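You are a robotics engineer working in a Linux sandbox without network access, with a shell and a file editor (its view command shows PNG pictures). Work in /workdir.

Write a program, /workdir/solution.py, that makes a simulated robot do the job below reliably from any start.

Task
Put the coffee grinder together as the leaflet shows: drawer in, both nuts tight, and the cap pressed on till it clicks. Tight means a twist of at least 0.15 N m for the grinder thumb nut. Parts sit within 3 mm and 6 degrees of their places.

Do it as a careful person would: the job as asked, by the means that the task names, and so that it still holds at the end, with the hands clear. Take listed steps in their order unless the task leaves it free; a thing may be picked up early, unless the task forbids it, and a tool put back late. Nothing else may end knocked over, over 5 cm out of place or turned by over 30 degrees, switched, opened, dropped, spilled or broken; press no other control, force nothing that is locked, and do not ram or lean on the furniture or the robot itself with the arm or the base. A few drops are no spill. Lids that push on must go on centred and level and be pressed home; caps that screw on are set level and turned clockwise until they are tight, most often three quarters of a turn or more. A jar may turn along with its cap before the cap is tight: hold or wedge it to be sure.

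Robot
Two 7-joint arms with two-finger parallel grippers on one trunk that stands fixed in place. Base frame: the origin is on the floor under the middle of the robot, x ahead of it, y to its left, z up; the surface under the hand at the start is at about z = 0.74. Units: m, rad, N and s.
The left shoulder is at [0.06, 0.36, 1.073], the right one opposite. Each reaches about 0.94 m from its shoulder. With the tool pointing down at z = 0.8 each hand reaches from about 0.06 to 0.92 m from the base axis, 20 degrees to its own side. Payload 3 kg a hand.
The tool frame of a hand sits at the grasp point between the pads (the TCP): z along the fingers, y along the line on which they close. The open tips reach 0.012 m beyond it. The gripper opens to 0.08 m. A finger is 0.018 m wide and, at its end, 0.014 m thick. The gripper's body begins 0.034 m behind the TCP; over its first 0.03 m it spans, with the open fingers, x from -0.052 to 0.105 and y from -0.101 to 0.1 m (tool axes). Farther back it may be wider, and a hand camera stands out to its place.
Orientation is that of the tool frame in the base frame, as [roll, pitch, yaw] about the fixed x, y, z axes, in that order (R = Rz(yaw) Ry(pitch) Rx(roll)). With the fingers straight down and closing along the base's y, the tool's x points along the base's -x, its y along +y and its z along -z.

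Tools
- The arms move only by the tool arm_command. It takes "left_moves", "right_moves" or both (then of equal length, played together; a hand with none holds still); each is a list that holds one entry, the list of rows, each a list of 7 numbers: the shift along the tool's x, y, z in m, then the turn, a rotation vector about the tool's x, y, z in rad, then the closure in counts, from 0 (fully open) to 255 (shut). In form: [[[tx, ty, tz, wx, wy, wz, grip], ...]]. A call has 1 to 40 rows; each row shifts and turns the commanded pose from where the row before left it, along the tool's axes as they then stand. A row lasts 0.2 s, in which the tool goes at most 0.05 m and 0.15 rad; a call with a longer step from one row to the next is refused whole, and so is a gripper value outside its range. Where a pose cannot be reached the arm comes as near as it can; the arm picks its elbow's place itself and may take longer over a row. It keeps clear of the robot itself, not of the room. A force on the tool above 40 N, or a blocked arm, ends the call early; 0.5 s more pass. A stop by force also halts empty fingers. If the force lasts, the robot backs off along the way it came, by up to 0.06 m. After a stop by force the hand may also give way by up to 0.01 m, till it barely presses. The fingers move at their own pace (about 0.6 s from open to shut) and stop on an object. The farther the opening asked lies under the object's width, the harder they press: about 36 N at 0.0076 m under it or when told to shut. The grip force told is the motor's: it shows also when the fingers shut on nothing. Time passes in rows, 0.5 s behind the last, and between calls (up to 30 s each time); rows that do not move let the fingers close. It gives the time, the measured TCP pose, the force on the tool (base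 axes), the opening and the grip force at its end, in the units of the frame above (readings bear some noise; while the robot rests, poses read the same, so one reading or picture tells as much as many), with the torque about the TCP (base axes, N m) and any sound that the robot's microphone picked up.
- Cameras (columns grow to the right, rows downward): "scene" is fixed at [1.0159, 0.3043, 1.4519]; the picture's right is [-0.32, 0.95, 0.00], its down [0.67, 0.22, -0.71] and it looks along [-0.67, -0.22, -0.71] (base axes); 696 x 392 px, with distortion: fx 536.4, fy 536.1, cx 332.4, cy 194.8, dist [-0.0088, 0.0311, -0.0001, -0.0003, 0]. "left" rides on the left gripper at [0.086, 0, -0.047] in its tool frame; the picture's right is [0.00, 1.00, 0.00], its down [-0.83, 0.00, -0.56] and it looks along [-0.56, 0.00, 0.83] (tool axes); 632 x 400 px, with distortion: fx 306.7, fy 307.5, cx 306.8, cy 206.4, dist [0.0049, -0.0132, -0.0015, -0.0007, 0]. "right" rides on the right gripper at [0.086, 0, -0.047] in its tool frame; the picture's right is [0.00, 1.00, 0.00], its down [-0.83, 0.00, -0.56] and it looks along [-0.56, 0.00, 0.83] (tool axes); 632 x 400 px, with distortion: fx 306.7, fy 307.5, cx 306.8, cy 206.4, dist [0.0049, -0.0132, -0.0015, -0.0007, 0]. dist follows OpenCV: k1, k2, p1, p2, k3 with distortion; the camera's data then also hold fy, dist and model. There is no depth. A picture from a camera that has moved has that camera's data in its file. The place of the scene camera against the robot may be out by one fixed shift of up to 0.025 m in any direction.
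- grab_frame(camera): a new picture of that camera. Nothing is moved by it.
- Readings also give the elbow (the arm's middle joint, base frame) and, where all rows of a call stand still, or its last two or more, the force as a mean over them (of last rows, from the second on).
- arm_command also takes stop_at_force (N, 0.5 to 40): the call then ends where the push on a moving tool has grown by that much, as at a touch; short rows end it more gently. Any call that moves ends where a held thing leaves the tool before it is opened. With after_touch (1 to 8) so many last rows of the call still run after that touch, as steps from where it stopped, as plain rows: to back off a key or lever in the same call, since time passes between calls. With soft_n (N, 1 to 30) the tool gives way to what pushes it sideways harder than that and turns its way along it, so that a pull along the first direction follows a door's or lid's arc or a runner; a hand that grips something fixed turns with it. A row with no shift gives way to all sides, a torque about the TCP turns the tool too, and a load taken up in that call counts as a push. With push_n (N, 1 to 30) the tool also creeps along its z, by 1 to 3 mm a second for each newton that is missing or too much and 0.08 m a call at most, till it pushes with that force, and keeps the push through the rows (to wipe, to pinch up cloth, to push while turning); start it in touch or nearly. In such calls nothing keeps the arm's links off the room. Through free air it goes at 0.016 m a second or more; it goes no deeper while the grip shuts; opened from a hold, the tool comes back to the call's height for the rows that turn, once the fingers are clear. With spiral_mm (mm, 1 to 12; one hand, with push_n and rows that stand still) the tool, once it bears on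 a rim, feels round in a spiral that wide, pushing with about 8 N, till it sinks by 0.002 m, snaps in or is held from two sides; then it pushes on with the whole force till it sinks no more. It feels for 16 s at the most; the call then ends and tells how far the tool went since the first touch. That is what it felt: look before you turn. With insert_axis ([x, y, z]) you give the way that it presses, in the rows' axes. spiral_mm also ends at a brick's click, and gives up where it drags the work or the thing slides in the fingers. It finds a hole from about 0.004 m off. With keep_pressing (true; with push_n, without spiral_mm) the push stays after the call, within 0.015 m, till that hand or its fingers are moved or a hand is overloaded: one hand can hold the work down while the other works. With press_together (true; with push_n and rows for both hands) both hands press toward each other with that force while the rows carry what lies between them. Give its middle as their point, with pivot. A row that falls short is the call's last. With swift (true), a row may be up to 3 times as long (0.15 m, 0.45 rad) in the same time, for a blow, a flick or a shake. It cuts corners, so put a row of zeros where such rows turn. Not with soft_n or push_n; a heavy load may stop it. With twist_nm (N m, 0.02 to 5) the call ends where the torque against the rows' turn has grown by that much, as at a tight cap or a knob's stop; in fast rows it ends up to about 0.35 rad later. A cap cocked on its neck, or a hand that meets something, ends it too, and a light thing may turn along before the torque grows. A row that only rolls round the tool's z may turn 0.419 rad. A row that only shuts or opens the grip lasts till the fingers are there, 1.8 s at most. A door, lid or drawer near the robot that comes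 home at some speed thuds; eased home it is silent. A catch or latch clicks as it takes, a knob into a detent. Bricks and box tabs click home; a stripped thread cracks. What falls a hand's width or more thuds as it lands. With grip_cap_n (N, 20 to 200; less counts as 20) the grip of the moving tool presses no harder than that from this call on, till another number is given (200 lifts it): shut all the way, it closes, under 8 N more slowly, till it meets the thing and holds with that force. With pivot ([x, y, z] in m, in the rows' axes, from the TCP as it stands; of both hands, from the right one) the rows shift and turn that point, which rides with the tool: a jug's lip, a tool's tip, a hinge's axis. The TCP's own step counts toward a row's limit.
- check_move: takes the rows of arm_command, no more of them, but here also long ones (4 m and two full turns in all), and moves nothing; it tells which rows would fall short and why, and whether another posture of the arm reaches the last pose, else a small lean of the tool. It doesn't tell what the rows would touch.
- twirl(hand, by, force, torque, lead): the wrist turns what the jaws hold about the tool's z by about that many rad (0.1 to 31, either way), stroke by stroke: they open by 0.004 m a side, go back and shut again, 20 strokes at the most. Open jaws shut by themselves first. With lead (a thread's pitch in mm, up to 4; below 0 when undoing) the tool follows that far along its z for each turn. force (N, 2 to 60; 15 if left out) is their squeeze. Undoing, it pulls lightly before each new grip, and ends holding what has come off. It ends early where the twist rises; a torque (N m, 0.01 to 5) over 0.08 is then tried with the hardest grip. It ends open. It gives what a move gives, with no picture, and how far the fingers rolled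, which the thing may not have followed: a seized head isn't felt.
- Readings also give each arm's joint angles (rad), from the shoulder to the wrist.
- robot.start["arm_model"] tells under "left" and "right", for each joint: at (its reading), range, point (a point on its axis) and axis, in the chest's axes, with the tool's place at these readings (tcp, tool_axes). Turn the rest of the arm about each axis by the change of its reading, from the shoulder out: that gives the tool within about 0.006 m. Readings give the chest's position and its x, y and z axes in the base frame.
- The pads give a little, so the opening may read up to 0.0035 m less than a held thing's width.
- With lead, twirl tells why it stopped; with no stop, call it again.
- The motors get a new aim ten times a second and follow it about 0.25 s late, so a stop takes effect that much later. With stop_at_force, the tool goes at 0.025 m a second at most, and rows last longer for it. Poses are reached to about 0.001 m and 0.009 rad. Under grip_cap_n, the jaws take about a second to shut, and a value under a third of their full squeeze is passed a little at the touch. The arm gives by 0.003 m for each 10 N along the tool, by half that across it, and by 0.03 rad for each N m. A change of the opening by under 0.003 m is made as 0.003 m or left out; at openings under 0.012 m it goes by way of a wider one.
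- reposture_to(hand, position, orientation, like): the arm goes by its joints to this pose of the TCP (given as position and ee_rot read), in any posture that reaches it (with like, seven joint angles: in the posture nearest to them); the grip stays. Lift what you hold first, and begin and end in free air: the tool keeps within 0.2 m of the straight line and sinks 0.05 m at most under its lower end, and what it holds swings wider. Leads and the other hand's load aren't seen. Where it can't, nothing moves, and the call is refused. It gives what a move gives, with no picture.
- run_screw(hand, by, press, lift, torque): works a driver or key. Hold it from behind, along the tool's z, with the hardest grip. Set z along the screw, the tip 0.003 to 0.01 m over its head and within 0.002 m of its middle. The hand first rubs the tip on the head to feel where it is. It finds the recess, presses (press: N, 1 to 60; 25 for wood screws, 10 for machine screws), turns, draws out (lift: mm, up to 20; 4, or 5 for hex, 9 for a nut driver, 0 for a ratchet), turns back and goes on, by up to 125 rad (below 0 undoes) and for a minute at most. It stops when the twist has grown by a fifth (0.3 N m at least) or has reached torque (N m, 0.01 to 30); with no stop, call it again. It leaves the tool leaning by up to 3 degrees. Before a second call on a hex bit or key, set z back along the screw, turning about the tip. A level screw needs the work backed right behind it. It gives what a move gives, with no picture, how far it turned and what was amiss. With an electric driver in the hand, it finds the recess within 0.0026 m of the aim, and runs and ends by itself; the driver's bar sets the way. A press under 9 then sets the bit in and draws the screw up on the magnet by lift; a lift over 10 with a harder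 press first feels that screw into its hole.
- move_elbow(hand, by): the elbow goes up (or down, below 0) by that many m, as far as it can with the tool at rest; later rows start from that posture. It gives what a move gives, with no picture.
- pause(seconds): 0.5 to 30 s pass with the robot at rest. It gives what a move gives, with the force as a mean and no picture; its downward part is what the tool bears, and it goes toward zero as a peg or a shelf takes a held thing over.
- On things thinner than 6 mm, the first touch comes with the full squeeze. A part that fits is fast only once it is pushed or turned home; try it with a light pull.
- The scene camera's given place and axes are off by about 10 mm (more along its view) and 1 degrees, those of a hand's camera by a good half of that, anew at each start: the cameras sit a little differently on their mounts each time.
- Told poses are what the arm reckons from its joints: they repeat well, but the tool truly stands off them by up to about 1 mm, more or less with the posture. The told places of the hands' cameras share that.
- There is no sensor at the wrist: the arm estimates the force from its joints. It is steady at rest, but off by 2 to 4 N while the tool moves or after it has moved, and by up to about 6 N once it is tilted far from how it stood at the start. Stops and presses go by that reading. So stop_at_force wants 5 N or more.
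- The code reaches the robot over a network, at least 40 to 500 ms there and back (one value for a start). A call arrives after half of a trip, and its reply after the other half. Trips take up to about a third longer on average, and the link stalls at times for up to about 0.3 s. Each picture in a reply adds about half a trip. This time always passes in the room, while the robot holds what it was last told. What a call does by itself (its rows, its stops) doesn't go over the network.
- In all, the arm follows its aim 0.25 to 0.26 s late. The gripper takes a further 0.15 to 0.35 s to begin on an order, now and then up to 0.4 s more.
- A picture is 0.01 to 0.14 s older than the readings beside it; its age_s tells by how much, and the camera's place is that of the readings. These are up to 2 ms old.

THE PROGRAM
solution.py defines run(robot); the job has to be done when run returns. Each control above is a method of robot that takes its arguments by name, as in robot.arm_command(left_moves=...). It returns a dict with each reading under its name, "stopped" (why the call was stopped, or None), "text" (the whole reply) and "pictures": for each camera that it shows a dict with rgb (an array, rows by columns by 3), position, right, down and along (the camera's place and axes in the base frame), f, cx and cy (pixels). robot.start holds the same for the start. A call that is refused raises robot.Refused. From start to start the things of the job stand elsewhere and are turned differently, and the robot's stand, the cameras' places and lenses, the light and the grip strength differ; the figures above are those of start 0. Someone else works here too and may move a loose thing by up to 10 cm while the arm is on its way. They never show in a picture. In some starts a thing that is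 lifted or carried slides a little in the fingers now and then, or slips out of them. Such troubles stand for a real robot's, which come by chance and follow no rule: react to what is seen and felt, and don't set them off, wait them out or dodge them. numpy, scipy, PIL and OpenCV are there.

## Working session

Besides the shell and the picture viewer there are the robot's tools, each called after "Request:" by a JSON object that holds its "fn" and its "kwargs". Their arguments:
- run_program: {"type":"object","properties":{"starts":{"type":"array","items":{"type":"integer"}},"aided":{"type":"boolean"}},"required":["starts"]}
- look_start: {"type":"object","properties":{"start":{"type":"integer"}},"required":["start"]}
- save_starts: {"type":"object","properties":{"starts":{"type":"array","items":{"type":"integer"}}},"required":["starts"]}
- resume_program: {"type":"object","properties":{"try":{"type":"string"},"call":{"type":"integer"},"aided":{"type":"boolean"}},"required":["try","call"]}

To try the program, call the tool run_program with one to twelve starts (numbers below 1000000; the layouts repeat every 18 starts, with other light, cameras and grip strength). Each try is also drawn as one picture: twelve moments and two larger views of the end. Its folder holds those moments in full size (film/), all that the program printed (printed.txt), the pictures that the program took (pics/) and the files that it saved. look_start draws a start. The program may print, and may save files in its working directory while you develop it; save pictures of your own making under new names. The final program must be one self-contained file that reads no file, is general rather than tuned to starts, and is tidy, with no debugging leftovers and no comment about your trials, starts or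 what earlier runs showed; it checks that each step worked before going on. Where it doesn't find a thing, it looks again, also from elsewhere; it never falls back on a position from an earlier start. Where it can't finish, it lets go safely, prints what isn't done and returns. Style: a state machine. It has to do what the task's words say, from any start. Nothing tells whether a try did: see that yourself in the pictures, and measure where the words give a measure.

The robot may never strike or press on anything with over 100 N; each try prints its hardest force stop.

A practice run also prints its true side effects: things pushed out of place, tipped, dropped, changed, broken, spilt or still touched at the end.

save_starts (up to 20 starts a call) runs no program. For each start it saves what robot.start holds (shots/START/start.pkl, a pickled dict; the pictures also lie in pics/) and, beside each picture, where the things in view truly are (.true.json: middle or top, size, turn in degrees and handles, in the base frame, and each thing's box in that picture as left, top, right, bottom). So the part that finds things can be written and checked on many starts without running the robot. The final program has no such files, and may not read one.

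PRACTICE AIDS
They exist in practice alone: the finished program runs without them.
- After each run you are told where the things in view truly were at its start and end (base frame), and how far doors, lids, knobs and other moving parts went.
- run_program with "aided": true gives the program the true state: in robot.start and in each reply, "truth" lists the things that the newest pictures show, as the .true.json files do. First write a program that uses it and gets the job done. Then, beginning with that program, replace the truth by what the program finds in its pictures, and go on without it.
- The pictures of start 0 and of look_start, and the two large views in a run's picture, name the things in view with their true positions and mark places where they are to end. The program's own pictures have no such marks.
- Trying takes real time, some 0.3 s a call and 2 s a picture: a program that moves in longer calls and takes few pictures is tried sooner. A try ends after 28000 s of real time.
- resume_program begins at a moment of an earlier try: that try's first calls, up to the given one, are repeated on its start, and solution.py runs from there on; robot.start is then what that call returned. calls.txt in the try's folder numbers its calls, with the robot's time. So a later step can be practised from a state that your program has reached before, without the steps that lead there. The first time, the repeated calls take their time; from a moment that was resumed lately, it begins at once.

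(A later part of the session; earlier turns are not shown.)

```bash
cd /workdir; ls; wc -l src/*; ls runs | tail -20
```

```text
ba.py
build.py
delta0.npy
dev.py
dv.py
explore_lib.py
fin.py
lay.py
lg
m_case.py
m_parts.py
meas.py
mont.py
pfit.py
pics
runs
shots
solution.py
src
src_bak1
src_bak2
src_bak3
src_bak4
start0
sub.py
t_a.py
t_b.py
t_ba.py
t_br.py
t_col.py
t_det.py
t_dr.py
t_f.py
t_fall.py
t_flip.py
t_mk.py
t_n.py
t_nm.py
t_nut.py
t_plan.py
t_prof.py
t_q.py
t_scene.py
t_sl.py
t_x.py
tab.py
v
x_cm.py
x_exp.py
x_log.py
x_track.py
x_tw.py
   381 src/a_shapes.py
   161 src/b_views.py
   278 src/c_sight.py
   177 src/d_arm.py
   233 src/e_scene.py
   420 src/f_plan.py
   645 src/g_job.py
  2295 total
010_start4
011_start0
012_start0
013_start0
014_start0
015_start0
016_start0
017_start49
017_start50
017_start51
018_start52
018_start53
018_start57
018_start60
019_start52
019_start53
019_start57
019_start60
020_start52
021_start60
```

```bash
cd /workdir; cat src/a_shapes.py
```

```text
"""Puts the coffee grinder together, step by step as its leaflet shows.

The hand cameras calibrate themselves on a survey of the table. Each part is found by matching
a solid model of it to the pictures, carried with a grasp that is clear and in reach at both
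ends, lined up by sight, set in by touch and then checked. A state machine runs the steps.
"""
import contextlib
import functools
import itertools
from dataclasses import dataclass, field, replace

import cv2
import numpy as np
from scipy.optimize import least_squares
from scipy.spatial import cKDTree
from scipy.spatial.transform import Rotation

MM = 0.001
UP = np.array([0.0, 0.0, 1.0])


class Trouble(Exception):
    """A step did not go as planned; the state machine decides how to go on."""


# ---------------------------------------------------------------------------------------------
# Poses and solids
# ---------------------------------------------------------------------------------------------

def pose_of(position=(0, 0, 0), turn=(0, 0, 0)):
    """The 4 x 4 pose with this position and rotation vector."""
    pose = np.eye(4)
    pose[:3, :3] = Rotation.from_rotvec(turn).as_matrix()
    pose[:3, 3] = position
    return pose


def level(position, yaw=0.0):
    return pose_of(position, (0, 0, yaw))


def inverse(pose):
    return np.linalg.inv(pose)


def place(pose, points):
    return points @ pose[:3, :3].T + pose[:3, 3]


def shifted(pose, shift):
    return pose_of(shift) @ pose


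def raised(pose, height):
    return shifted(pose, height * UP)


def turn_of(pose):
    return Rotation.from_matrix(pose[:3, :3]).as_rotvec()


def yaw_of(pose):
    return np.arctan2(pose[1, 0], pose[0, 0])


def wrap(angle):
    return (angle + np.pi) % (2 * np.pi) - np.pi


def norm(vectors):
    return np.linalg.norm(vectors, axis=-1)


def unit(vectors):
    return vectors / np.maximum(norm(vectors), 1e-12)[..., None]


def spread(low, high, step):
    """Evenly spaced values from low to high, both included."""
    return np.linspace(low, high, max(2, int(np.ceil(abs(high - low) / step)) + 1))


def grid(*axes):
    return np.stack(np.meshgrid(*axes, indexing='ij'), -1)


class Box:
    """A cuboid, given by its ranges along x, y and z in mm."""

    def __init__(self, paint, x, y, z):
        self.paint = paint
        self.low, self.high = np.sort([x, y, z]).T * MM
        points, tangents = [], []
        for axis, i, j in itertools.product(range(3), (0, 1), (0, 1)):
            count = int(np.clip((self.high - self.low)[axis] / (5 * MM), 2, 20))
            share = np.zeros((count, 3))
            share[:, axis] = (np.arange(count) + 1) / (count + 1)
            share[:, (axis + 1) % 3], share[:, (axis + 2) % 3] = i, j
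            points.append(self.low + share * (self.high - self.low))
            tangents.append(np.tile(np.eye(3)[axis], (count, 1)))
        self._edges = np.vstack(points), np.vstack(tangents)

    def moved(self, shift):
        return Box(self.paint, *((np.array([self.low, self.high]) + shift) / MM).T)

    def edges(self, eye):
        return self._edges

    def surface(self, step):
        points = grid(*[spread(a, b, step) for a, b in zip(self.low, self.high)]).reshape(-1, 3)
        return points[(np.isclose(points, self.low) | np.isclose(points, self.high)).any(1)]

    def hit(self, origins, directions, skip):
        """How far each ray runs to the first face beyond skip; inf where it meets none."""
        directions = np.where(np.abs(directions) < 1e-9, 1e-9, directions)
        a, b = (self.low - origins) / directions, (self.high - origins) / directions
        enter, leave = np.minimum(a, b).max(1), np.maximum(a, b).min(1)
        met = (leave > enter + 1e-5) & (leave > skip)
        return np.where(met, np.where(enter > skip, enter, leave), np.inf)


class Lathe:
    """A turned solid, given by its outline as (radius, height) in mm, from the bottom outward."""

    def __init__(self, paint, outline, at=(0, 0, 0), turn=(0, 0, 0)):
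        self.paint = paint
        self.pose = pose_of(np.array(at) * MM, turn)
        self.back = inverse(self.pose)
        self.corners = np.array(outline, float) * MM
        self.sides = np.roll(self.corners, -1, 0) - self.corners

    def moved(self, shift):
        at = (self.pose[:3, 3] + shift) / MM
        return Lathe(self.paint, self.corners / MM, at, turn_of(self.pose))

    def edges(self, eye):
        """Points and tangents of the sharp rims and of the outline seen from the eye."""
        x, y, height = place(self.back, eye)
        off, bearing = max(np.hypot(x, y), 1e-9), np.arctan2(y, x)
        points, tangents = [], []
        for (r, z), side, before in zip(self.corners, self.sides, np.roll(self.sides, 1, 0)):
            if r > 0:
                count = int(np.clip(r / (0.5 * MM), 14, 48))
                angle = np.linspace(0, 2 * np.pi, count, endpoint=False)
                if unit(side) @ unit(before) > 0.8:
                    out = off * np.cos(angle - bearing) - r
                    facing = [s[1] * out - s[0] * (height - z) for s in (side, before)]
                    angle = angle[facing[0] * facing[1] < 0]
                points.append(np.c_[r * np.cos(angle), r * np.sin(angle), z + 0 * angle])
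                tangents.append(np.c_[-np.sin(angle), np.cos(angle), 0 * angle])
            if abs(side[1]) > 1.5 * MM and max(r, r + side[0]) > 0:
                slope = side[0] / side[1]
                cosine = (r + slope * (height - z)) / off
                count = int(np.clip(abs(side[1]) / (2.5 * MM), 1, 16))
                radii, heights = ([r, z] + np.outer(np.arange(count) + 0.5, side) / count).T
                for sign in (-1, 1) if abs(cosine) < 1 else ():
                    angle = bearing + sign * np.arccos(cosine)
                    c, s = np.cos(angle), np.sin(angle)
                    points.append(np.c_[radii * c, radii * s, heights])
                    tangents.append(np.tile(unit(np.array([slope * c, slope * s, 1])), (count, 1)))
        return place(self.pose, np.vstack(points)), np.vstack(tangents) @ self.pose[:3, :3].T

    def surface(self, step):
        rings = []
        for corner, side in zip(self.corners, self.sides):
            for r, z in corner + np.outer(spread(0, 1, step / norm(side))[:-1], side):
                angle = spread(0, 2 * np.pi, min(0.8, step / max(r, 1e-4)))[:-1]
                rings.append(np.c_[r * np.cos(angle), r * np.sin(angle), z + 0 * angle])
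        return place(self.pose, np.vstack(rings))

    def hit(self, origins, directions, skip):
        o, d = place(self.back, origins), directions @ self.pose[:3, :3]
        first = np.full(len(o), np.inf)
        with np.errstate(divide='ignore', invalid='ignore'):
            for (r, z), (dr, dz) in zip(self.corners, self.sides):
                if dz == 0:
                    t = (z - o[:, 2]) / d[:, 2]
                    found = [(t, (norm(o[:, :2] + t[:, None] * d[:, :2]) - r) / dr)]
                else:
                    radius, growth = r + dr / dz * (o[:, 2] - z), dr / dz * d[:, 2]
                    a = (d[:, :2] ** 2).sum(1) - growth ** 2
                    b = (o[:, :2] * d[:, :2]).sum(1) - radius * growth
                    root = np.sqrt(b * b - a * ((o[:, :2] ** 2).sum(1) - radius ** 2) - 1e-16)
                    found = [(t, (o[:, 2] + t * d[:, 2] - z) / dz)
                             for t in ((root - b) / a, (-root - b) / a)]
                for t, share in found:
                    first = np.where((t > skip) & (t < first) & (abs(share - 0.5) <= 0.5), t, first)
        return first


def tube(paint, outer, inner, height):
    return Lathe(paint, [(inner, 0), (outer, 0), (outer, height), (inner, height)])


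def hole(radius, height, x=0):
    """The dark mouth of a bore in a level face."""
    return Lathe('dark', [(0, height), (radius, height), (0, height + 0.05)], at=(x, 0, 0))


def both(half):
    return -half, half


class Shape:
    """Solids in the frame of a thing, whose origin is under its bore, at its foot."""

    def __init__(self, solids, period, lie=np.eye(4)):
        self.solids = solids
        self.period = period    # it looks the same after this turn about z; 0 if it is round
        self.lie, self.back = lie, inverse(lie)     # how the solids lie, if it is not upright
        self.cloud = place(lie, np.vstack([s.surface(3 * MM) for s in solids]))
        self.middle = (self.cloud.min(0) + self.cloud.max(0)) / 2
        self.radius = norm(self.cloud - self.middle).max()

    def edges(self, eye):
        points, tangents = zip(*[s.edges(place(self.back, eye)) for s in self.solids])
        return place(self.lie, np.vstack(points)), np.vstack(tangents) @ self.lie[:3, :3].T

    def hit(self, origins, directions, skip=0.4 * MM):
        """For each ray, the distance to the first solid that it meets, and which one that is."""
        origins, directions = place(self.back, origins), directions @ self.lie[:3, :3]
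        hits = np.array([s.hit(origins, directions, skip) for s in self.solids])
        return hits.min(0), hits.argmin(0)

    def turned(self, about_z, about_y, about_x=0):
        """The pose in which it touches the floor over the origin after these turns (degrees)."""
        turn = Rotation.from_euler('zyx', (about_z, about_y, about_x), degrees=True)
        cloud = turn.apply(self.cloud)
        low, high = cloud.min(0), cloud.max(0)
        return pose_of(-np.r_[(low + high)[:2] / 2, low[2]], turn.as_rotvec())


STUD_X, STUD_TOP, PLATE_TOP, SPINDLE_TOP = 50, 131, 72, 164

SHAPES = {
    'case': Shape([
        Box('green', both(62), (-60, 62), (60, PLATE_TOP)), hole(20.5, PLATE_TOP),
        Box('wood', both(64), (-60, 64), (0, 10)), Box('wood', both(56), both(56), (46, 60)),
        Box('wood', (-56, -29), both(56), (10, 46)), Box('wood', (29, 56), both(56), (10, 46)),
        Box('wood', both(29), (30, 55), (10, 46)),
        *[Lathe(None, [(0, 79), (5.5, 79), (5.5, 112), (3, 112), (3, 130), (2, STUD_TOP),
                       (0, STUD_TOP)], at=(x, 0, 0)) for x in both(STUD_X)]], 2 * np.pi),
    'drawer': Shape([
        Box('wood', (-27.5, -23.7), (0, 81.5), (0.5, 33)),
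        Box('wood', (23.7, 27.5), (0, 81.5), (0.5, 33)),
        Box('wood', both(23.7), (77.7, 81.5), (0.5, 33)),
        Box('wood', both(23.7), (0, 77.7), (0.5, 4)),
        Box('wood', both(33), (-7.6, 0), (0, 35.6)),
        Lathe('grey', [(0, 8), (3.8, 8), (3.8, 17), (8, 17), (8, 24.5), (0, 27)],
              at=(0, 0, 18), turn=(np.pi / 2, 0, 0))], 2 * np.pi),
    'ring': Shape([tube('grey', 19.5, 13.5, 24), hole(13.5, 24)], 0),
    'spindle': Shape([Lathe(None, [(0, 0), (12.6, 0), (12.9, 6), (11.8, 11), (5.1, 27.9), (4, 27.9),
                                   (4, 101.3), (2.5, 104), (0, 104)])], 0),
    'block': Shape([Box('wood', both(28), both(28), (0, 20)), hole(13.8, 20)], np.pi / 2),
    'hopper': Shape([Lathe('brass', [(21, 0), (23.6, 0), (23.6, 12), (32.9, 23.5), (37, 36),
                                     (34.8, 36), (30.9, 24), (21, 12)])], 0),
    'bridge': Shape([Box('green', both(62), both(10), (0, 8)), hole(4.6, 8),
                     *[hole(3.6, 8, x) for x in both(STUD_X)]], np.pi),
    'rest': Shape([Box('wood', (x - 4, x + 4), both(20), (0, 12)) for x in both(35)], np.pi),
    'nut': Shape([Lathe('grey', [(4.2, 0), (7.8, 0), (7.8, 3.8), (11.2, 3.8), (11.2, 14),
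                                 (3.25, 14), (3.25, 1)]), hole(3.25, 14), hole(3.25, 1)], 0),
    'spacer': Shape([tube('dark', 9, 4.45, 20)], 0),
    'crank': Shape([
        tube('grey', 9.5, 4.25, 16), hole(4.25, 16), Box('grey', (8, 72), both(5.3), (0, 4.5)),
        Lathe('red', [(0, 4.5), (7.8, 4.5), (7.8, 10), (12.8, 21), (13.6, 28), (12.4, 32),
                      (10.3, 35), (5, 37.5), (0, 38)], at=(70, 0, 0))], 2 * np.pi),
    'cap': Shape([Lathe('red', [(0, 0), (9, 0), (9, 10.6), (7.8, 13.2), (5, 15.2), (0, 16)])], 0),
}


class Fallen(Shape):
    """A part that has fallen over. The fingers can take it across y, where it has this width, at
    this spot of the upright part, and tip it back by so much to its next rest (mm, degrees)."""

    def __init__(self, kind, turns, period, width, spot, tip):
        super().__init__(SHAPES[kind].solids, period, SHAPES[kind].turned(*turns))
        self.kind, self.width, self.tip = kind, width, tip
        self.spot = tuple(place(self.lie, np.array(spot) * MM) / MM)


FALLEN = (
    Fallen('ring', (0, 90), np.pi, 39.6, (-1.5, 0, 18), 90),
    Fallen('spindle', (0, 95.3), 2 * np.pi, 7.8, (-2, 0, 48), 95.3),
    Fallen('hopper', (0, 69.6), 2 * np.pi, 74, (0, 0, 35.5), 69.6),
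    Fallen('hopper', (0, 180), 0, 47.2, (0, 0, 1), 110.4),
    Fallen('nut', (0, 90), 2 * np.pi, 23, (-2, 0, 15), 90),
    Fallen('nut', (0, 180), 0, 23, (-2, 0, 0), 90),
    Fallen('spacer', (0, 90), np.pi, 18, (-2.5, 0, 18), 90),
    Fallen('crank', (90, 73, -2.4), 2 * np.pi, 18.6, (0, 0, 16), 73),
    Fallen('crank', (-90, 73, 2.4), 2 * np.pi, 18.6, (0, 0, 16), 73),
    Fallen('cap', (0, 90), 2 * np.pi, 18, (-2.5, 0, 13), 90),
)


def kind_of(name):
    return name.split()[0]


@dataclass(frozen=True)
class Step:
    """One step of the leaflet, in the case's frame (mm, degrees)."""
    name: str
    seat: tuple
    mouths: tuple = ()      # heights at which the part meets a guide, and the guides
    slump: tuple = (0, 0)   # how far its own weight shifts and tips the part toward +x

    @property
    def pose(self):
        return pose_of(np.array(self.seat) * MM)

    @property
    def resting(self):
        return self.pose @ pose_of((self.slump[0] * MM, 0, 0), (0, np.radians(self.slump[1]), 0))


STEPS = (
    Step('drawer', (0, -56, 10)),
    Step('ring', (0, 0, 60), ((PLATE_TOP, 'case'),)),
    Step('spindle', (0, 0, 60), ((84, 'ring'),)),
    Step('hopper', (0, 0, PLATE_TOP), ((84, 'ring'),)),
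    Step('bridge', (0, 0, 112), ((SPINDLE_TOP, 'spindle'), (STUD_TOP, 'case'))),
    Step('nut 1', (-STUD_X, 0, 120), ((STUD_TOP, 'case'),)),
    Step('nut 2', (STUD_X, 0, 120), ((STUD_TOP, 'case'),)),
    Step('spacer', (0, 0, 120), ((SPINDLE_TOP, 'spindle'),)),
    Step('crank', (0, 0, 140), ((SPINDLE_TOP, 'spindle'),), (1.2, 4)),
    Step('cap', (0, 0, 157), ((SPINDLE_TOP + 1.2, 'crank'),), (1.8, 0)),
)


@functools.cache
def assembly(count):
    """The case as one shape with the parts of the first so many steps."""
    solids = [solid.moved(step.pose[:3, 3])
              for step in STEPS[:count] for solid in SHAPES[kind_of(step.name)].solids]
    return Shape(SHAPES['case'].solids + solids, 2 * np.pi)


@dataclass(eq=False)
class Body:
    """A shape at a pose in the base frame."""
    shape: Shape
    pose: np.ndarray

    @property
    def position(self):
        return self.pose[:3, 3]

    @property
    def middle(self):
        return place(self.pose, self.shape.middle)

    @property
    def cloud(self):
        return place(self.pose, self.shape.cloud)

    def hides(self, points, eye):
        """Which of the points this body keeps the eye from seeing."""
        toward = unit(eye - points)
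        near = norm(np.cross(self.middle - points, toward)) < self.shape.radius + MM
        hidden = np.zeros(len(points), bool)
        if near.any():
            reach, _ = self.shape.hit(place(inverse(self.pose), points[near]),
                                      toward[near] @ self.pose[:3, :3])
            hidden[near] = reach < norm(eye - points[near])
        return hidden


def finger_boxes(gap, grown=0.0):
    """The two fingers at this opening, in the tool frame, grown by so many mm."""
    inner = gap / MM / 2
    return [Box(None, both(half + grown), (side * (inner - grown), side * (inner + thick + grown)),
                (back, front + grown))
            for side in (-1, 1)
            for half, thick, back, front in ((9, 14, -5, 12), (10, 20, -13, -5), (11, 27, -34, -13))]


HAND_SOLIDS = [
    Box(None, both(21), both(101), (-64, -34)), Box(None, both(32), both(104), (-105, -64)),
    Box(None, (-52, -20), both(16), (-82, -46)), Box(None, (75, 110), both(14), (-82, -47)),
    Box(None, (20, 100), both(16), (-150, -70)),
    Lathe(None, [(0, -250), (48, -250), (48, -105), (0, -105)])]
```

```bash
cd /workdir; cat src/f_plan.py
```

```text
# ---------------------------------------------------------------------------------------------
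# Choosing grasps and places
# ---------------------------------------------------------------------------------------------

@dataclass(frozen=True)
class Grip:
    """How a kind of part is held (mm, degrees)."""
    width: float
    spots: tuple            # where the pads' middle may lie, in the part's frame
    lowest: float           # the fingertips stay above this height of the part
    headings: tuple = (0,)  # 0: the fingers close along the part's y; 90: along its x
    tilts: tuple = (0, 15, 30, 42)
    drops: tuple = (0,)     # heights above its seat at which it may be let go
    leans: tuple = (0,)     # sideways leans of the hand, which then holds the part by two edges

    def opening(self, room):
        return float(np.clip((self.width + room) * MM, 0.02, FULL_GAP))

    def grasps(self, middle):
        """Tool poses in the part's frame, each with a cost for how far it is from upright."""
        angles = map(np.radians, (self.leans, self.tilts, self.headings))
        for lean, tilt, heading, (x, y, z) in itertools.product(*angles, self.spots):
            tips = (12 - PAD_MIDDLE) * np.cos(tilt) + 9 * abs(np.sin(tilt))
            pads = tool_pose(np.array([x, y, max(z, self.lowest + tips)]) * MM, heading, tilt)
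            leaning = pose_of(middle, (lean, 0, 0)) @ pose_of(-middle)
            grasp = leaning @ pads @ pose_of((0, 0, -PAD_MIDDLE * MM))
            yield grasp, max(tilt, -5 * tilt) + 5 * abs(lean)


GRIPS = {
    'case': Grip(39.5, ((0, -40, 68), (0, 41, 68)), 62, (0, 180), (0, 12)),
    'drawer': Grip(55, ((0, 12, 27), (0, 20, 27)), 19, (90, 270)),
    'ring': Grip(39.6, ((0, 0, 19),), 13.5, drops=(0, 4)),
    'spindle': Grip(7.8, ((0, 0, 80),), 60),
    'hopper': Grip(74, ((0, 0, 35.5),), 20, tilts=(30, 36, 42, 48), drops=(0, 4, 8)),
    'bridge': Grip(20, ((0, 0, 6), (19, 0, 6), (-19, 0, 6)), 0, tilts=(0, 18), drops=(0, 8, 11),
                   leans=(0, 7, -7, 13, -13, 19, -19)),
    'nut': Grip(23, ((0, 0, 10),), 3),
    'spacer': Grip(18, ((0, 0, 12),), 3),
    'crank': Grip(18.6, ((0, 0, 11.5),), 5.5, tuple(range(0, 360, 30)), (0, 20, 36)),
    'cap': Grip(18, ((0, 0, 8),), 1.5),
}
# For moves on the table there are further grips, to get a part away from beside something tall.
TABLE_GRIPS = {kind: [replace(grip, tilts=tuple({0, 15, -12, -20, *grip.tilts}), drops=(0,))]
               for kind, grip in GRIPS.items()}
TABLE_GRIPS['drawer'].append(Grip(7.6, ((0, -3.8, 34),), 28, (0, 180), (0,)))
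MOVE_COST = 5               # of a move that is no step of the leaflet
CAMERA = np.array([0.086, 0, -0.047])
PAD_MIDDLE = 6      # mm beyond the TCP
HOVER = 0.05        # m above a grasp or a seat, from where the camera takes aim
DRAWER_LIFT = 1.5 * MM      # the drawer goes in this far above the floor of its opening
DRAWER_OUT = 90 * MM        # and sets out from this far before its seat
LANE = grid(spread(-0.033, 0.033, 0.006), spread(-0.119, -0.015, 0.006), [0]).reshape(-1, 3)
PUSH_ROOM = 10 * MM         # the fingers that push it home come down this far before its knob


def drawer_stop(grasp):
    """How far before its seat the drawer has to be let go, for the fingers to clear the case."""
    return grasp[1, 3] + 20 * MM


def likenesses(shape):
    """The turns about its own z that leave a shape as it is."""
    return np.array([level((0, 0, 0), yaw)
                     for yaw in np.arange(0, 2 * np.pi - 0.01, shape.period or np.radians(7.5))])


def cloud_of(solids, step):
    return np.vstack([solid.surface(step) for solid in solids])


@functools.cache
def finger_cloud(gap):
    return cloud_of(finger_boxes(gap), 4 * MM)


def carried(tools, points):
    """Points of the tool frame, for each of several tool poses."""
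    columns = np.c_[points, np.ones(len(points))].T.astype(np.float32)
    return (tools[:, :3].astype(np.float32) @ columns).transpose(0, 2, 1)


HAND_CLOUD = np.vstack([cloud_of(HAND_SOLIDS[:4], 5 * MM), cloud_of(HAND_SOLIDS[4:], 12 * MM)])
# Balls that cover the forearm, which bows out beside the wrist: how far each lies along it and
# aside of it, and its radius.
LINK_BALLS = np.array([(0.15, 0, 0.065), (0.3, 0, 0.065), (0.45, 0.01, 0.065), (0.6, 0.06, 0.045),
                       (0.72, 0.075, 0.04), (0.85, 0.08, 0.045), (1, 0.08, 0.06), (1, 0, 0.07)])
UNDERSIDE = unit(grid(spread(-1, 1, 0.5), spread(-1, 1, 0.5), [-1, -0.25]).reshape(-1, 3))
MARGIN_COSTS = ((12 * MM, 0.4), (6 * MM, 0.8), (3 * MM, 1.8), (1.5 * MM, np.inf))


def link_centres(arm, joints):
    """The centres of LINK_BALLS for rows of joint angles."""
    _, pivots, axes = arm.forward(joints)
    along, aside, _ = LINK_BALLS.T[..., None]
    return pivots[:, 3:4] * (1 - along) + pivots[:, 4:5] * along - arm.side * axes[:, 5:6] * aside


def hand_costs(tools, gaps, for_fingers, for_hand):
    """The cost of each tool pose by how narrowly the hand clears things; inf where it doesn't."""
    fingers = np.vstack([finger_cloud(gap) for gap in gaps])

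    def clear(tools, margin, thinning=1):
        tips, hand = carried(tools, fingers[::thinning]), carried(tools, HAND_CLOUD[::thinning])
        return ((tips[..., 2] > for_fingers.under(tips, margin) + 0.3 * MM).all(1)
                & (hand[..., 2] > for_hand.under(hand, margin) + margin).all(1))

    costs = np.where(clear(tools, 1.5 * MM, 13), 0, np.inf)
    tight = np.flatnonzero(costs == 0)
    for margin, cost in MARGIN_COSTS:
        tight = tight[~clear(tools[tight], margin)]
        costs[tight] += cost
    sight = carried(tools, np.linspace(CAMERA, (0, 0, 0), 16)[:-3])
    sight[..., 2] += HOVER * np.linspace(1, 0, 16)[:-3]
    return costs + 3 * (sight[..., 2] < for_fingers.under(sight, 3 * MM)).any(1)


def arm_costs(arm, tools, relief):
    """The cost of each tool pose by how easily the arm reaches it and the way up from it."""
    above = tools.copy()
    above[:, 2, 3] = np.maximum(tools[:, 2, 3] + HOVER, TABLE + 0.22)
    joints, room = arm.solve(np.concatenate([tools, above]))
    centres = link_centres(arm, joints)
    links = centres[:, :, None] + LINK_BALLS[:, 2, None, None] * UNDERSIDE
    room[(links[..., 2] < relief.under(links, 15 * MM) + 0.01).any((1, 2))] = -1
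    other_shoulder = arm.shoulder[:2] * [1, -1]
    room[norm(centres[..., :2] - other_shoulder).min(1) < 0.28] = -1
    room = room.reshape(2, -1).min(0)
    room[norm(tools[:, :2, 3] - other_shoulder) < 0.28] = -1
    costs = 3 * np.maximum(0.55 - room, 0) + 0.04 * abs(joints[:len(tools), 6] + 0.8)
    for tool in arm.shunned:
        costs += 2 * ((norm(tools[:, :2, 3] - tool[:2, 3]) < 0.15)
                      & (abs(wrap(heading_of(tools) - heading_of(tool))) < 0.4))
    return np.where(room > 0.12, costs, np.inf)


def stance_costs(tools, gaps, arms, relief, for_hand=None):
    """The costs of an array of tool poses, for each arm. The first of the arms is preferred."""
    flat = tools.reshape(-1, 4, 4)
    costs = np.tile(hand_costs(flat, gaps, relief, for_hand or relief), (len(arms), 1))
    clear = np.isfinite(costs[0])
    for rank, arm in enumerate(arms if clear.any() else ()):
        costs[rank, clear] += arm_costs(arm, flat[clear], relief) + 0.4 * rank
    return costs.reshape(len(arms), *tools.shape[:-2])


@dataclass
class Plan:
    """How one part is taken from where it is to where it goes."""
    name: str
    arm: Arm
    grip: Grip
    grasp: np.ndarray       # the tool in the part's frame
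    pick_turn: np.ndarray   # which likeness of the part is meant where it stands,
    put_turn: np.ndarray    # and which where it goes
    drop: float
    cost: float


class Handling:
    """The ways to handle one thing with one grip, among the other things."""

    def __init__(self, name, things, ground, arms, grip):
        self.name, self.arms, self.grip = name, arms, grip
        self.body = things[name]
        self.others = ground.plus([body for other, body in things.items() if other != name])
        self.turns = self.put_turns = likenesses(self.body.shape)
        self.grasps, self.slants = map(np.array, zip(*grip.grasps(self.body.shape.middle)))

    def costs(self, poses, turns, room, for_hand=None):
        """The costs of holding it at these poses, turned so: by arm, pose, grasp and turn."""
        tools = np.reshape(poses, (-1, 1, 1, 4, 4)) @ turns @ self.grasps[:, None]
        gaps = self.grip.opening(room), self.grip.width * MM
        costs = stance_costs(tools, gaps, self.arms, self.others, for_hand)
        return costs + self.slants[:, None] / 2

    def picks(self, poses=None):
        return self.costs(self.body.pose if poses is None else poses, self.turns, 14)

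    def puts(self, goal):
        """The costs of letting it go at the goal: by arm, drop, grasp and likeness."""
        drops = np.array(self.grip.drops)
        poses = [raised(goal, drop * MM) for drop in drops]
        there = self.others.plus([Body(self.body.shape, goal)])
        return self.costs(poses, self.put_turns, 8, there) + 0.08 * drops[:, None, None]

    def rightings(self, goal):
        """The costs of setting it, a fallen part, down at the goal so that it comes to its next
        rest. It may be let go some degrees short of that, to settle by itself."""
        shape = self.body.shape
        yaws, shorts = grid(np.radians(np.arange(0, 360, 20)), (0, 6, 12, 18)).reshape(-1, 2).T
        self.put_turns = np.array([level((0, 0, 0), yaw) @ shape.turned(0, short - shape.tip)
                                   for yaw, short in zip(yaws, shorts)])
        return self.costs(goal, self.put_turns, 8) + 0.15 * shorts

    def slides(self, seat):
        """The costs of sliding it, a drawer, toward its seat and pushing it home."""
        ways = [[seat @ pose_of((0, -out, DRAWER_LIFT)) @ grasp
                 for out in (DRAWER_OUT, drawer_stop(grasp))] for grasp in self.grasps]
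        gaps = self.grip.opening(8), self.grip.width * MM
        costs = stance_costs(np.array(ways), gaps, self.arms, self.others).mean(2) + self.slants / 2
        blocked = (self.others.under(place(seat, LANE), 6 * MM).max() > TABLE + 6 * MM
                   or np.isinf(plan_push(seat, 0.045, self.others, self.arms)[0]))
        return costs[:, None, :, None] + (np.inf if blocked else 0)

    def plan(self, puts):
        """The best plan to take it from where it is to one of these puts, or None."""
        picks = self.picks() if np.isfinite(puts.min()) else puts[:, :1]
        costs = picks.min(3) + puts.min(3)
        arm, drop, grasp = np.unravel_index(costs.argmin(), costs.shape)
        if np.isinf(costs.min()):
            return None
        pick_turn = self.turns[picks[arm, 0, grasp].argmin()]
        put_turn = self.put_turns[puts[arm, drop, grasp].argmin()]
        return Plan(self.name, self.arms[arm], self.grip, self.grasps[grasp], pick_turn, put_turn,
                    self.grip.drops[drop] * MM, costs.min())


def plan_push(seat, out, relief, arms):
    """How shut fingers push the drawer in from so far out: the cost, the arm and the tool's pose
    in the drawer's frame."""
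    pushes = np.array([tool_pose((0, -0.036, 0.022), *np.radians(angles))
                       for angles in ((90, 0), (270, 0), (270, 15), (270, 30), (90, -15))])
    stages = np.array([seat @ pose_of((0, y, 0)) @ pushes for y in (-out - PUSH_ROOM, 0)])
    costs = stance_costs(stages, (0,), arms, relief).mean(1)
    which, push = np.unravel_index(costs.argmin(), costs.shape)
    return costs.min(), arms[which], pushes[push]


def seating(step, things, ground, arms):
    """The handling of a step's part, and the costs of its puts at its seat."""
    kind, case = kind_of(step.name), things['case']
    seat = level(case.position, yaw_of(case.pose)) @ step.pose
    grip = GRIPS[kind]
    if kind in ('nut', 'cap'):      # these are turned or pressed along the tool's axis
        grip = replace(grip, tilts=(0,))
    handling = Handling(step.name, things, ground, arms, grip)
    return handling, handling.slides(seat) if kind == 'drawer' else handling.puts(seat)


def table_handlings(name, things, ground, arms):
    shape, grips = things[name].shape, TABLE_GRIPS[kind_of(name)]
    if isinstance(shape, Fallen):
        tilts = (*range(-35, -10, 3), 0, 20, *range(35, 75, 3))
        grips = [Grip(shape.width, (shape.spot,), 1.5, (0, 180), tilts)]
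    return [Handling(name, things, ground, arms, grip) for grip in grips]


def plan_table_move(name, things, ground, goal, arms):
    """A plan to stand a thing elsewhere on the table, with the first grip that serves, or None."""
    plans = (way.plan(way.puts(goal)) for way in table_handlings(name, things, ground, arms))
    return next(filter(None, plans), None)


def room_on_table(scene, bodies):
    """On the relief's grid, the distance to the table's edge, its clutter or one of the bodies."""
    free = scene.ground.plus(bodies).heights < TABLE + MM
    free &= cv2.erode(scene.table, disc(6 * MM)) > 0
    return cv2.distanceTransform(free.astype(np.uint8), cv2.DIST_L2, 5) * Relief.CELL


def free_places(shape, room, arms):
    """Poses at which a shape has room on the table, spot by spot, the most promising first."""
    spots = Relief.points()[::8, ::8][room[::8, ::8] > 0.02]
    centred = np.array([level((0, 0, 0), yaw) @ pose_of(-shape.middle * [1, 1, 0])
                        for yaw in np.arange(0, shape.period - 0.01, np.pi / 6)] or [np.eye(4)])
    outlines = carried(centred, shape.cloud[::1 + len(shape.cloud) // 150])
    gaps = room[Relief.cells(spots[:, None, None] + outlines)].min(2)
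    far = np.sort([norm(spots[:, :2] - arm.shoulder[:2]) for arm in arms], 0)
    costs = 30 * np.maximum(0.06 - gaps.max(1), 0) + far[1] + 10 * np.maximum(far[0] - 0.68, 0)
    costs[(gaps.max(1) < 0.012) | (far[0] > 0.8)] = np.inf
    while np.isfinite(costs.min(initial=np.inf)):
        best = costs.argmin()
        yield np.array([shifted(pose, spots[best]) for pose in centred[gaps[best] >= 0.012]])
        costs[norm(spots - spots[best]) < 0.04] = np.inf


def plan_aside(then, puts, now, later, scene, arms):
    """Where to stand a part, from among things as they are now, so that it can then be taken to
    one of these puts among things as they will be later. Returns the cost of both moves and that
    goal, or None."""
    ways = table_handlings(then.name, now, scene.ground, arms)
    firsts = [(way, way.picks().min(3)) for way in ways]
    firsts = [(way, picks) for way, picks in firsts if np.isfinite(picks.min())]
    if not firsts or np.isinf(puts.min()):
        return None
    others = [body for things in (now, later) for name, body in things.items() if name != then.name]
    if not scene.fitted:
        lane = later['case'].pose @ STEPS[0].pose @ pose_of((0, -DRAWER_OUT, 0))
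        others.append(Body(SHAPES['drawer'], lane))
    found = []
    places = free_places(then.body.shape, room_on_table(scene, others), arms)
    for poses in itertools.islice(places, 40):
        costs = (then.picks(poses).min(3) + puts.min((1, 3))[:, None]).min((0, 2))
        poses, costs = poses[np.isfinite(costs)], costs[np.isfinite(costs)]
        if len(poses):
            moves = [(picks + way.picks(poses).min(3)).min((0, 2)) for way, picks in firsts]
            costs += MOVE_COST + np.min(moves, 0)
            if np.isfinite(costs.min()):
                found.append((costs.min(), poses[costs.argmin()]))
        if len(found) == 4:
            break
    return min(found, key=lambda item: item[0], default=None)


def plan_next(step, scene, arms):
    """The next move with a step's part: back toward upright if it has fallen, else to its seat,
    or first to a better place for either. Returns the plan and its goal on the table, if any."""
    things, goal = scene.things, None
    if isinstance(things[step.name].shape, Fallen):
        way, = table_handlings(step.name, things, scene.ground, arms)
        circle = Shape([hole(way.body.shape.radius / MM, 0)], 0)
        places = free_places(circle, room_on_table(scene, scene.bodies(step.name)), arms)
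        choices = [(way.rightings(goal), goal) for goal, in itertools.islice(places, 8)]
        if not choices:
            return None, None
        picks = way.picks().min(3)
        puts, goal = min(choices, key=lambda choice: (
            (picks + choice[0].min(3)).min(), np.isinf(choice[0].min(3)).sum()))
    else:
        way, puts = seating(step, things, scene.ground, arms)
    plan = way.plan(puts)
    aside = None if plan else plan_aside(way, puts, things, things, scene, arms)
    if aside:
        return plan_table_move(step.name, things, scene.ground, aside[1], arms), aside[1]
    return plan, goal


def case_gaps(points, lane):
    """How far points, given in the case's frame, lie from the case or from the drawer's lane."""
    x, y = abs(points[..., 0]), points[..., 1]
    gaps = np.maximum(x - 0.064, abs(y) - 0.064)
    return np.minimum(gaps, np.maximum(x - 0.033, abs(y + 0.118) - 0.057)) if lane else gaps


def case_places(scene, arms):
    """Poses for the case, the most promising first, each with the parts that are in its way."""
    case, others = scene.case, {name: b for name, b in scene.things.items() if name != 'case'}
    room = room_on_table(scene, [])
    spots = Relief.points()[::8, ::8][room[::8, ::8] > 0.07]
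    spots = np.vstack([case.position * [1, 1, 0] + TABLE * UP, spots])
    far = np.sort([norm(spots[:, :2] - arm.shoulder[:2]) for arm in arms], 0)
    reachable = (far[0] > 0.33) & (far[0] < 0.72)
    spots, far = spots[reachable], far[1, reachable]
    outline = SHAPES['case'].solids[2].surface(8 * MM)
    places = []
    for turn in np.radians(np.arange(-180, 180, 15)):
        turned = level((0, 0, 0), yaw_of(case.pose) + turn)
        costs = 2 * norm(spots - case.position) + 8 * np.maximum(far - 0.70, 0) + 0.1 * abs(turn)
        costs[room[Relief.cells(spots[:, None] + place(turned, outline))].min(1) < 7 * MM] = np.inf
        lanes = spots[:, None] + place(turned @ STEPS[0].pose, LANE)
        costs[scene.ground.under(lanes, 6 * MM).max(1) > TABLE + 6 * MM] = np.inf
        crowds = {}
        for name, body in others.items():
            points = (body.cloud[::1 + len(body.cloud) // 60] - spots[:, None]) @ turned[:3, :3]
            gaps = case_gaps(points, lane=name != 'drawer').min(1)
            crowds[name] = gaps < 9 * MM
            costs += 10 * np.clip(0.045 - case_gaps(points, lane=False).min(1), 0, 0.036)
            fixed = name in ('block', 'spindle', 'rest', 'bridge') or isinstance(body.shape, Fallen)
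            costs[crowds[name]] += np.inf if fixed else 1.2
        for i in np.flatnonzero(np.isfinite(costs)):
            crowd = [name for name in crowds if crowds[name][i]]
            places.append((costs[i], shifted(turned, spots[i]), crowd))
    chosen = []
    for _, pose, crowd in sorted(places, key=lambda item: item[0]):
        changes = (inverse(other) @ pose for other in chosen)
        if all(norm(change[:3, 3]) > 0.05 or abs(yaw_of(change)) > 0.6 for change in changes):
            chosen.append(pose)
            yield pose, crowd


def rehearse(scene, case_pose, crowd, arms, limit):
    """The cost of the whole job with the case at this pose (inf from the limit on), and the moves
    on the table that come first, each a name and a goal."""
    now, total, moves = dict(scene.things), 0, []
    later = {name: body for name, body in now.items() if name not in crowd}
    if case_pose is not scene.case.pose:
        later['case'] = Body(SHAPES['case'], case_pose)
        plan = plan_table_move('case', now, scene.ground, case_pose, arms)
        total, moves = MOVE_COST + plan.cost if plan else np.inf, [('case', case_pose)]
    for step in STEPS:
        if step.name not in now or isinstance(now[step.name].shape, Fallen):
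            continue
        if total + MOVE_COST * len(set(crowd) - set(later)) >= limit:
            return np.inf, []
        body = now[step.name]
        later[step.name] = body
        way, puts = seating(step, later, scene.ground, arms)
        plan = None if step.name in crowd else way.plan(puts)
        first = None if plan or not moves else plan_aside(way, puts, now, later, scene, arms)
        if plan:
            total += plan.cost
        elif first:
            total += first[0]
            moves.insert(-1, (step.name, first[1]))
            now[step.name] = Body(body.shape, first[1])
        elif step.name in crowd:
            total = np.inf
        else:
            hopeless = np.inf if step.name == 'drawer' else 50
            total += (plan_aside(way, puts, later, later, scene, arms) or [hopeless])[0]
        note('foresee', step.name, plan, total)
        later[step.name] = Body(body.shape, case_pose @ step.pose)
    return total, moves


def plan_workplace(scene, arms):
    """The moves that make room for the job: parts out of the way, then the case to a good place."""
    best, moves = np.inf, []
    places = itertools.chain([(scene.case.pose, [])], case_places(scene, arms))
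    for count, (pose, crowd) in enumerate(itertools.islice(places, 60)):
        cost, agenda = rehearse(scene, pose, crowd, arms, best)
        note('place', pose, crowd, cost, [name for name, _ in agenda])
        if cost < best:
            best, moves = cost, agenda
        if best < 22 + 0.6 * count:
            break
    return moves
```

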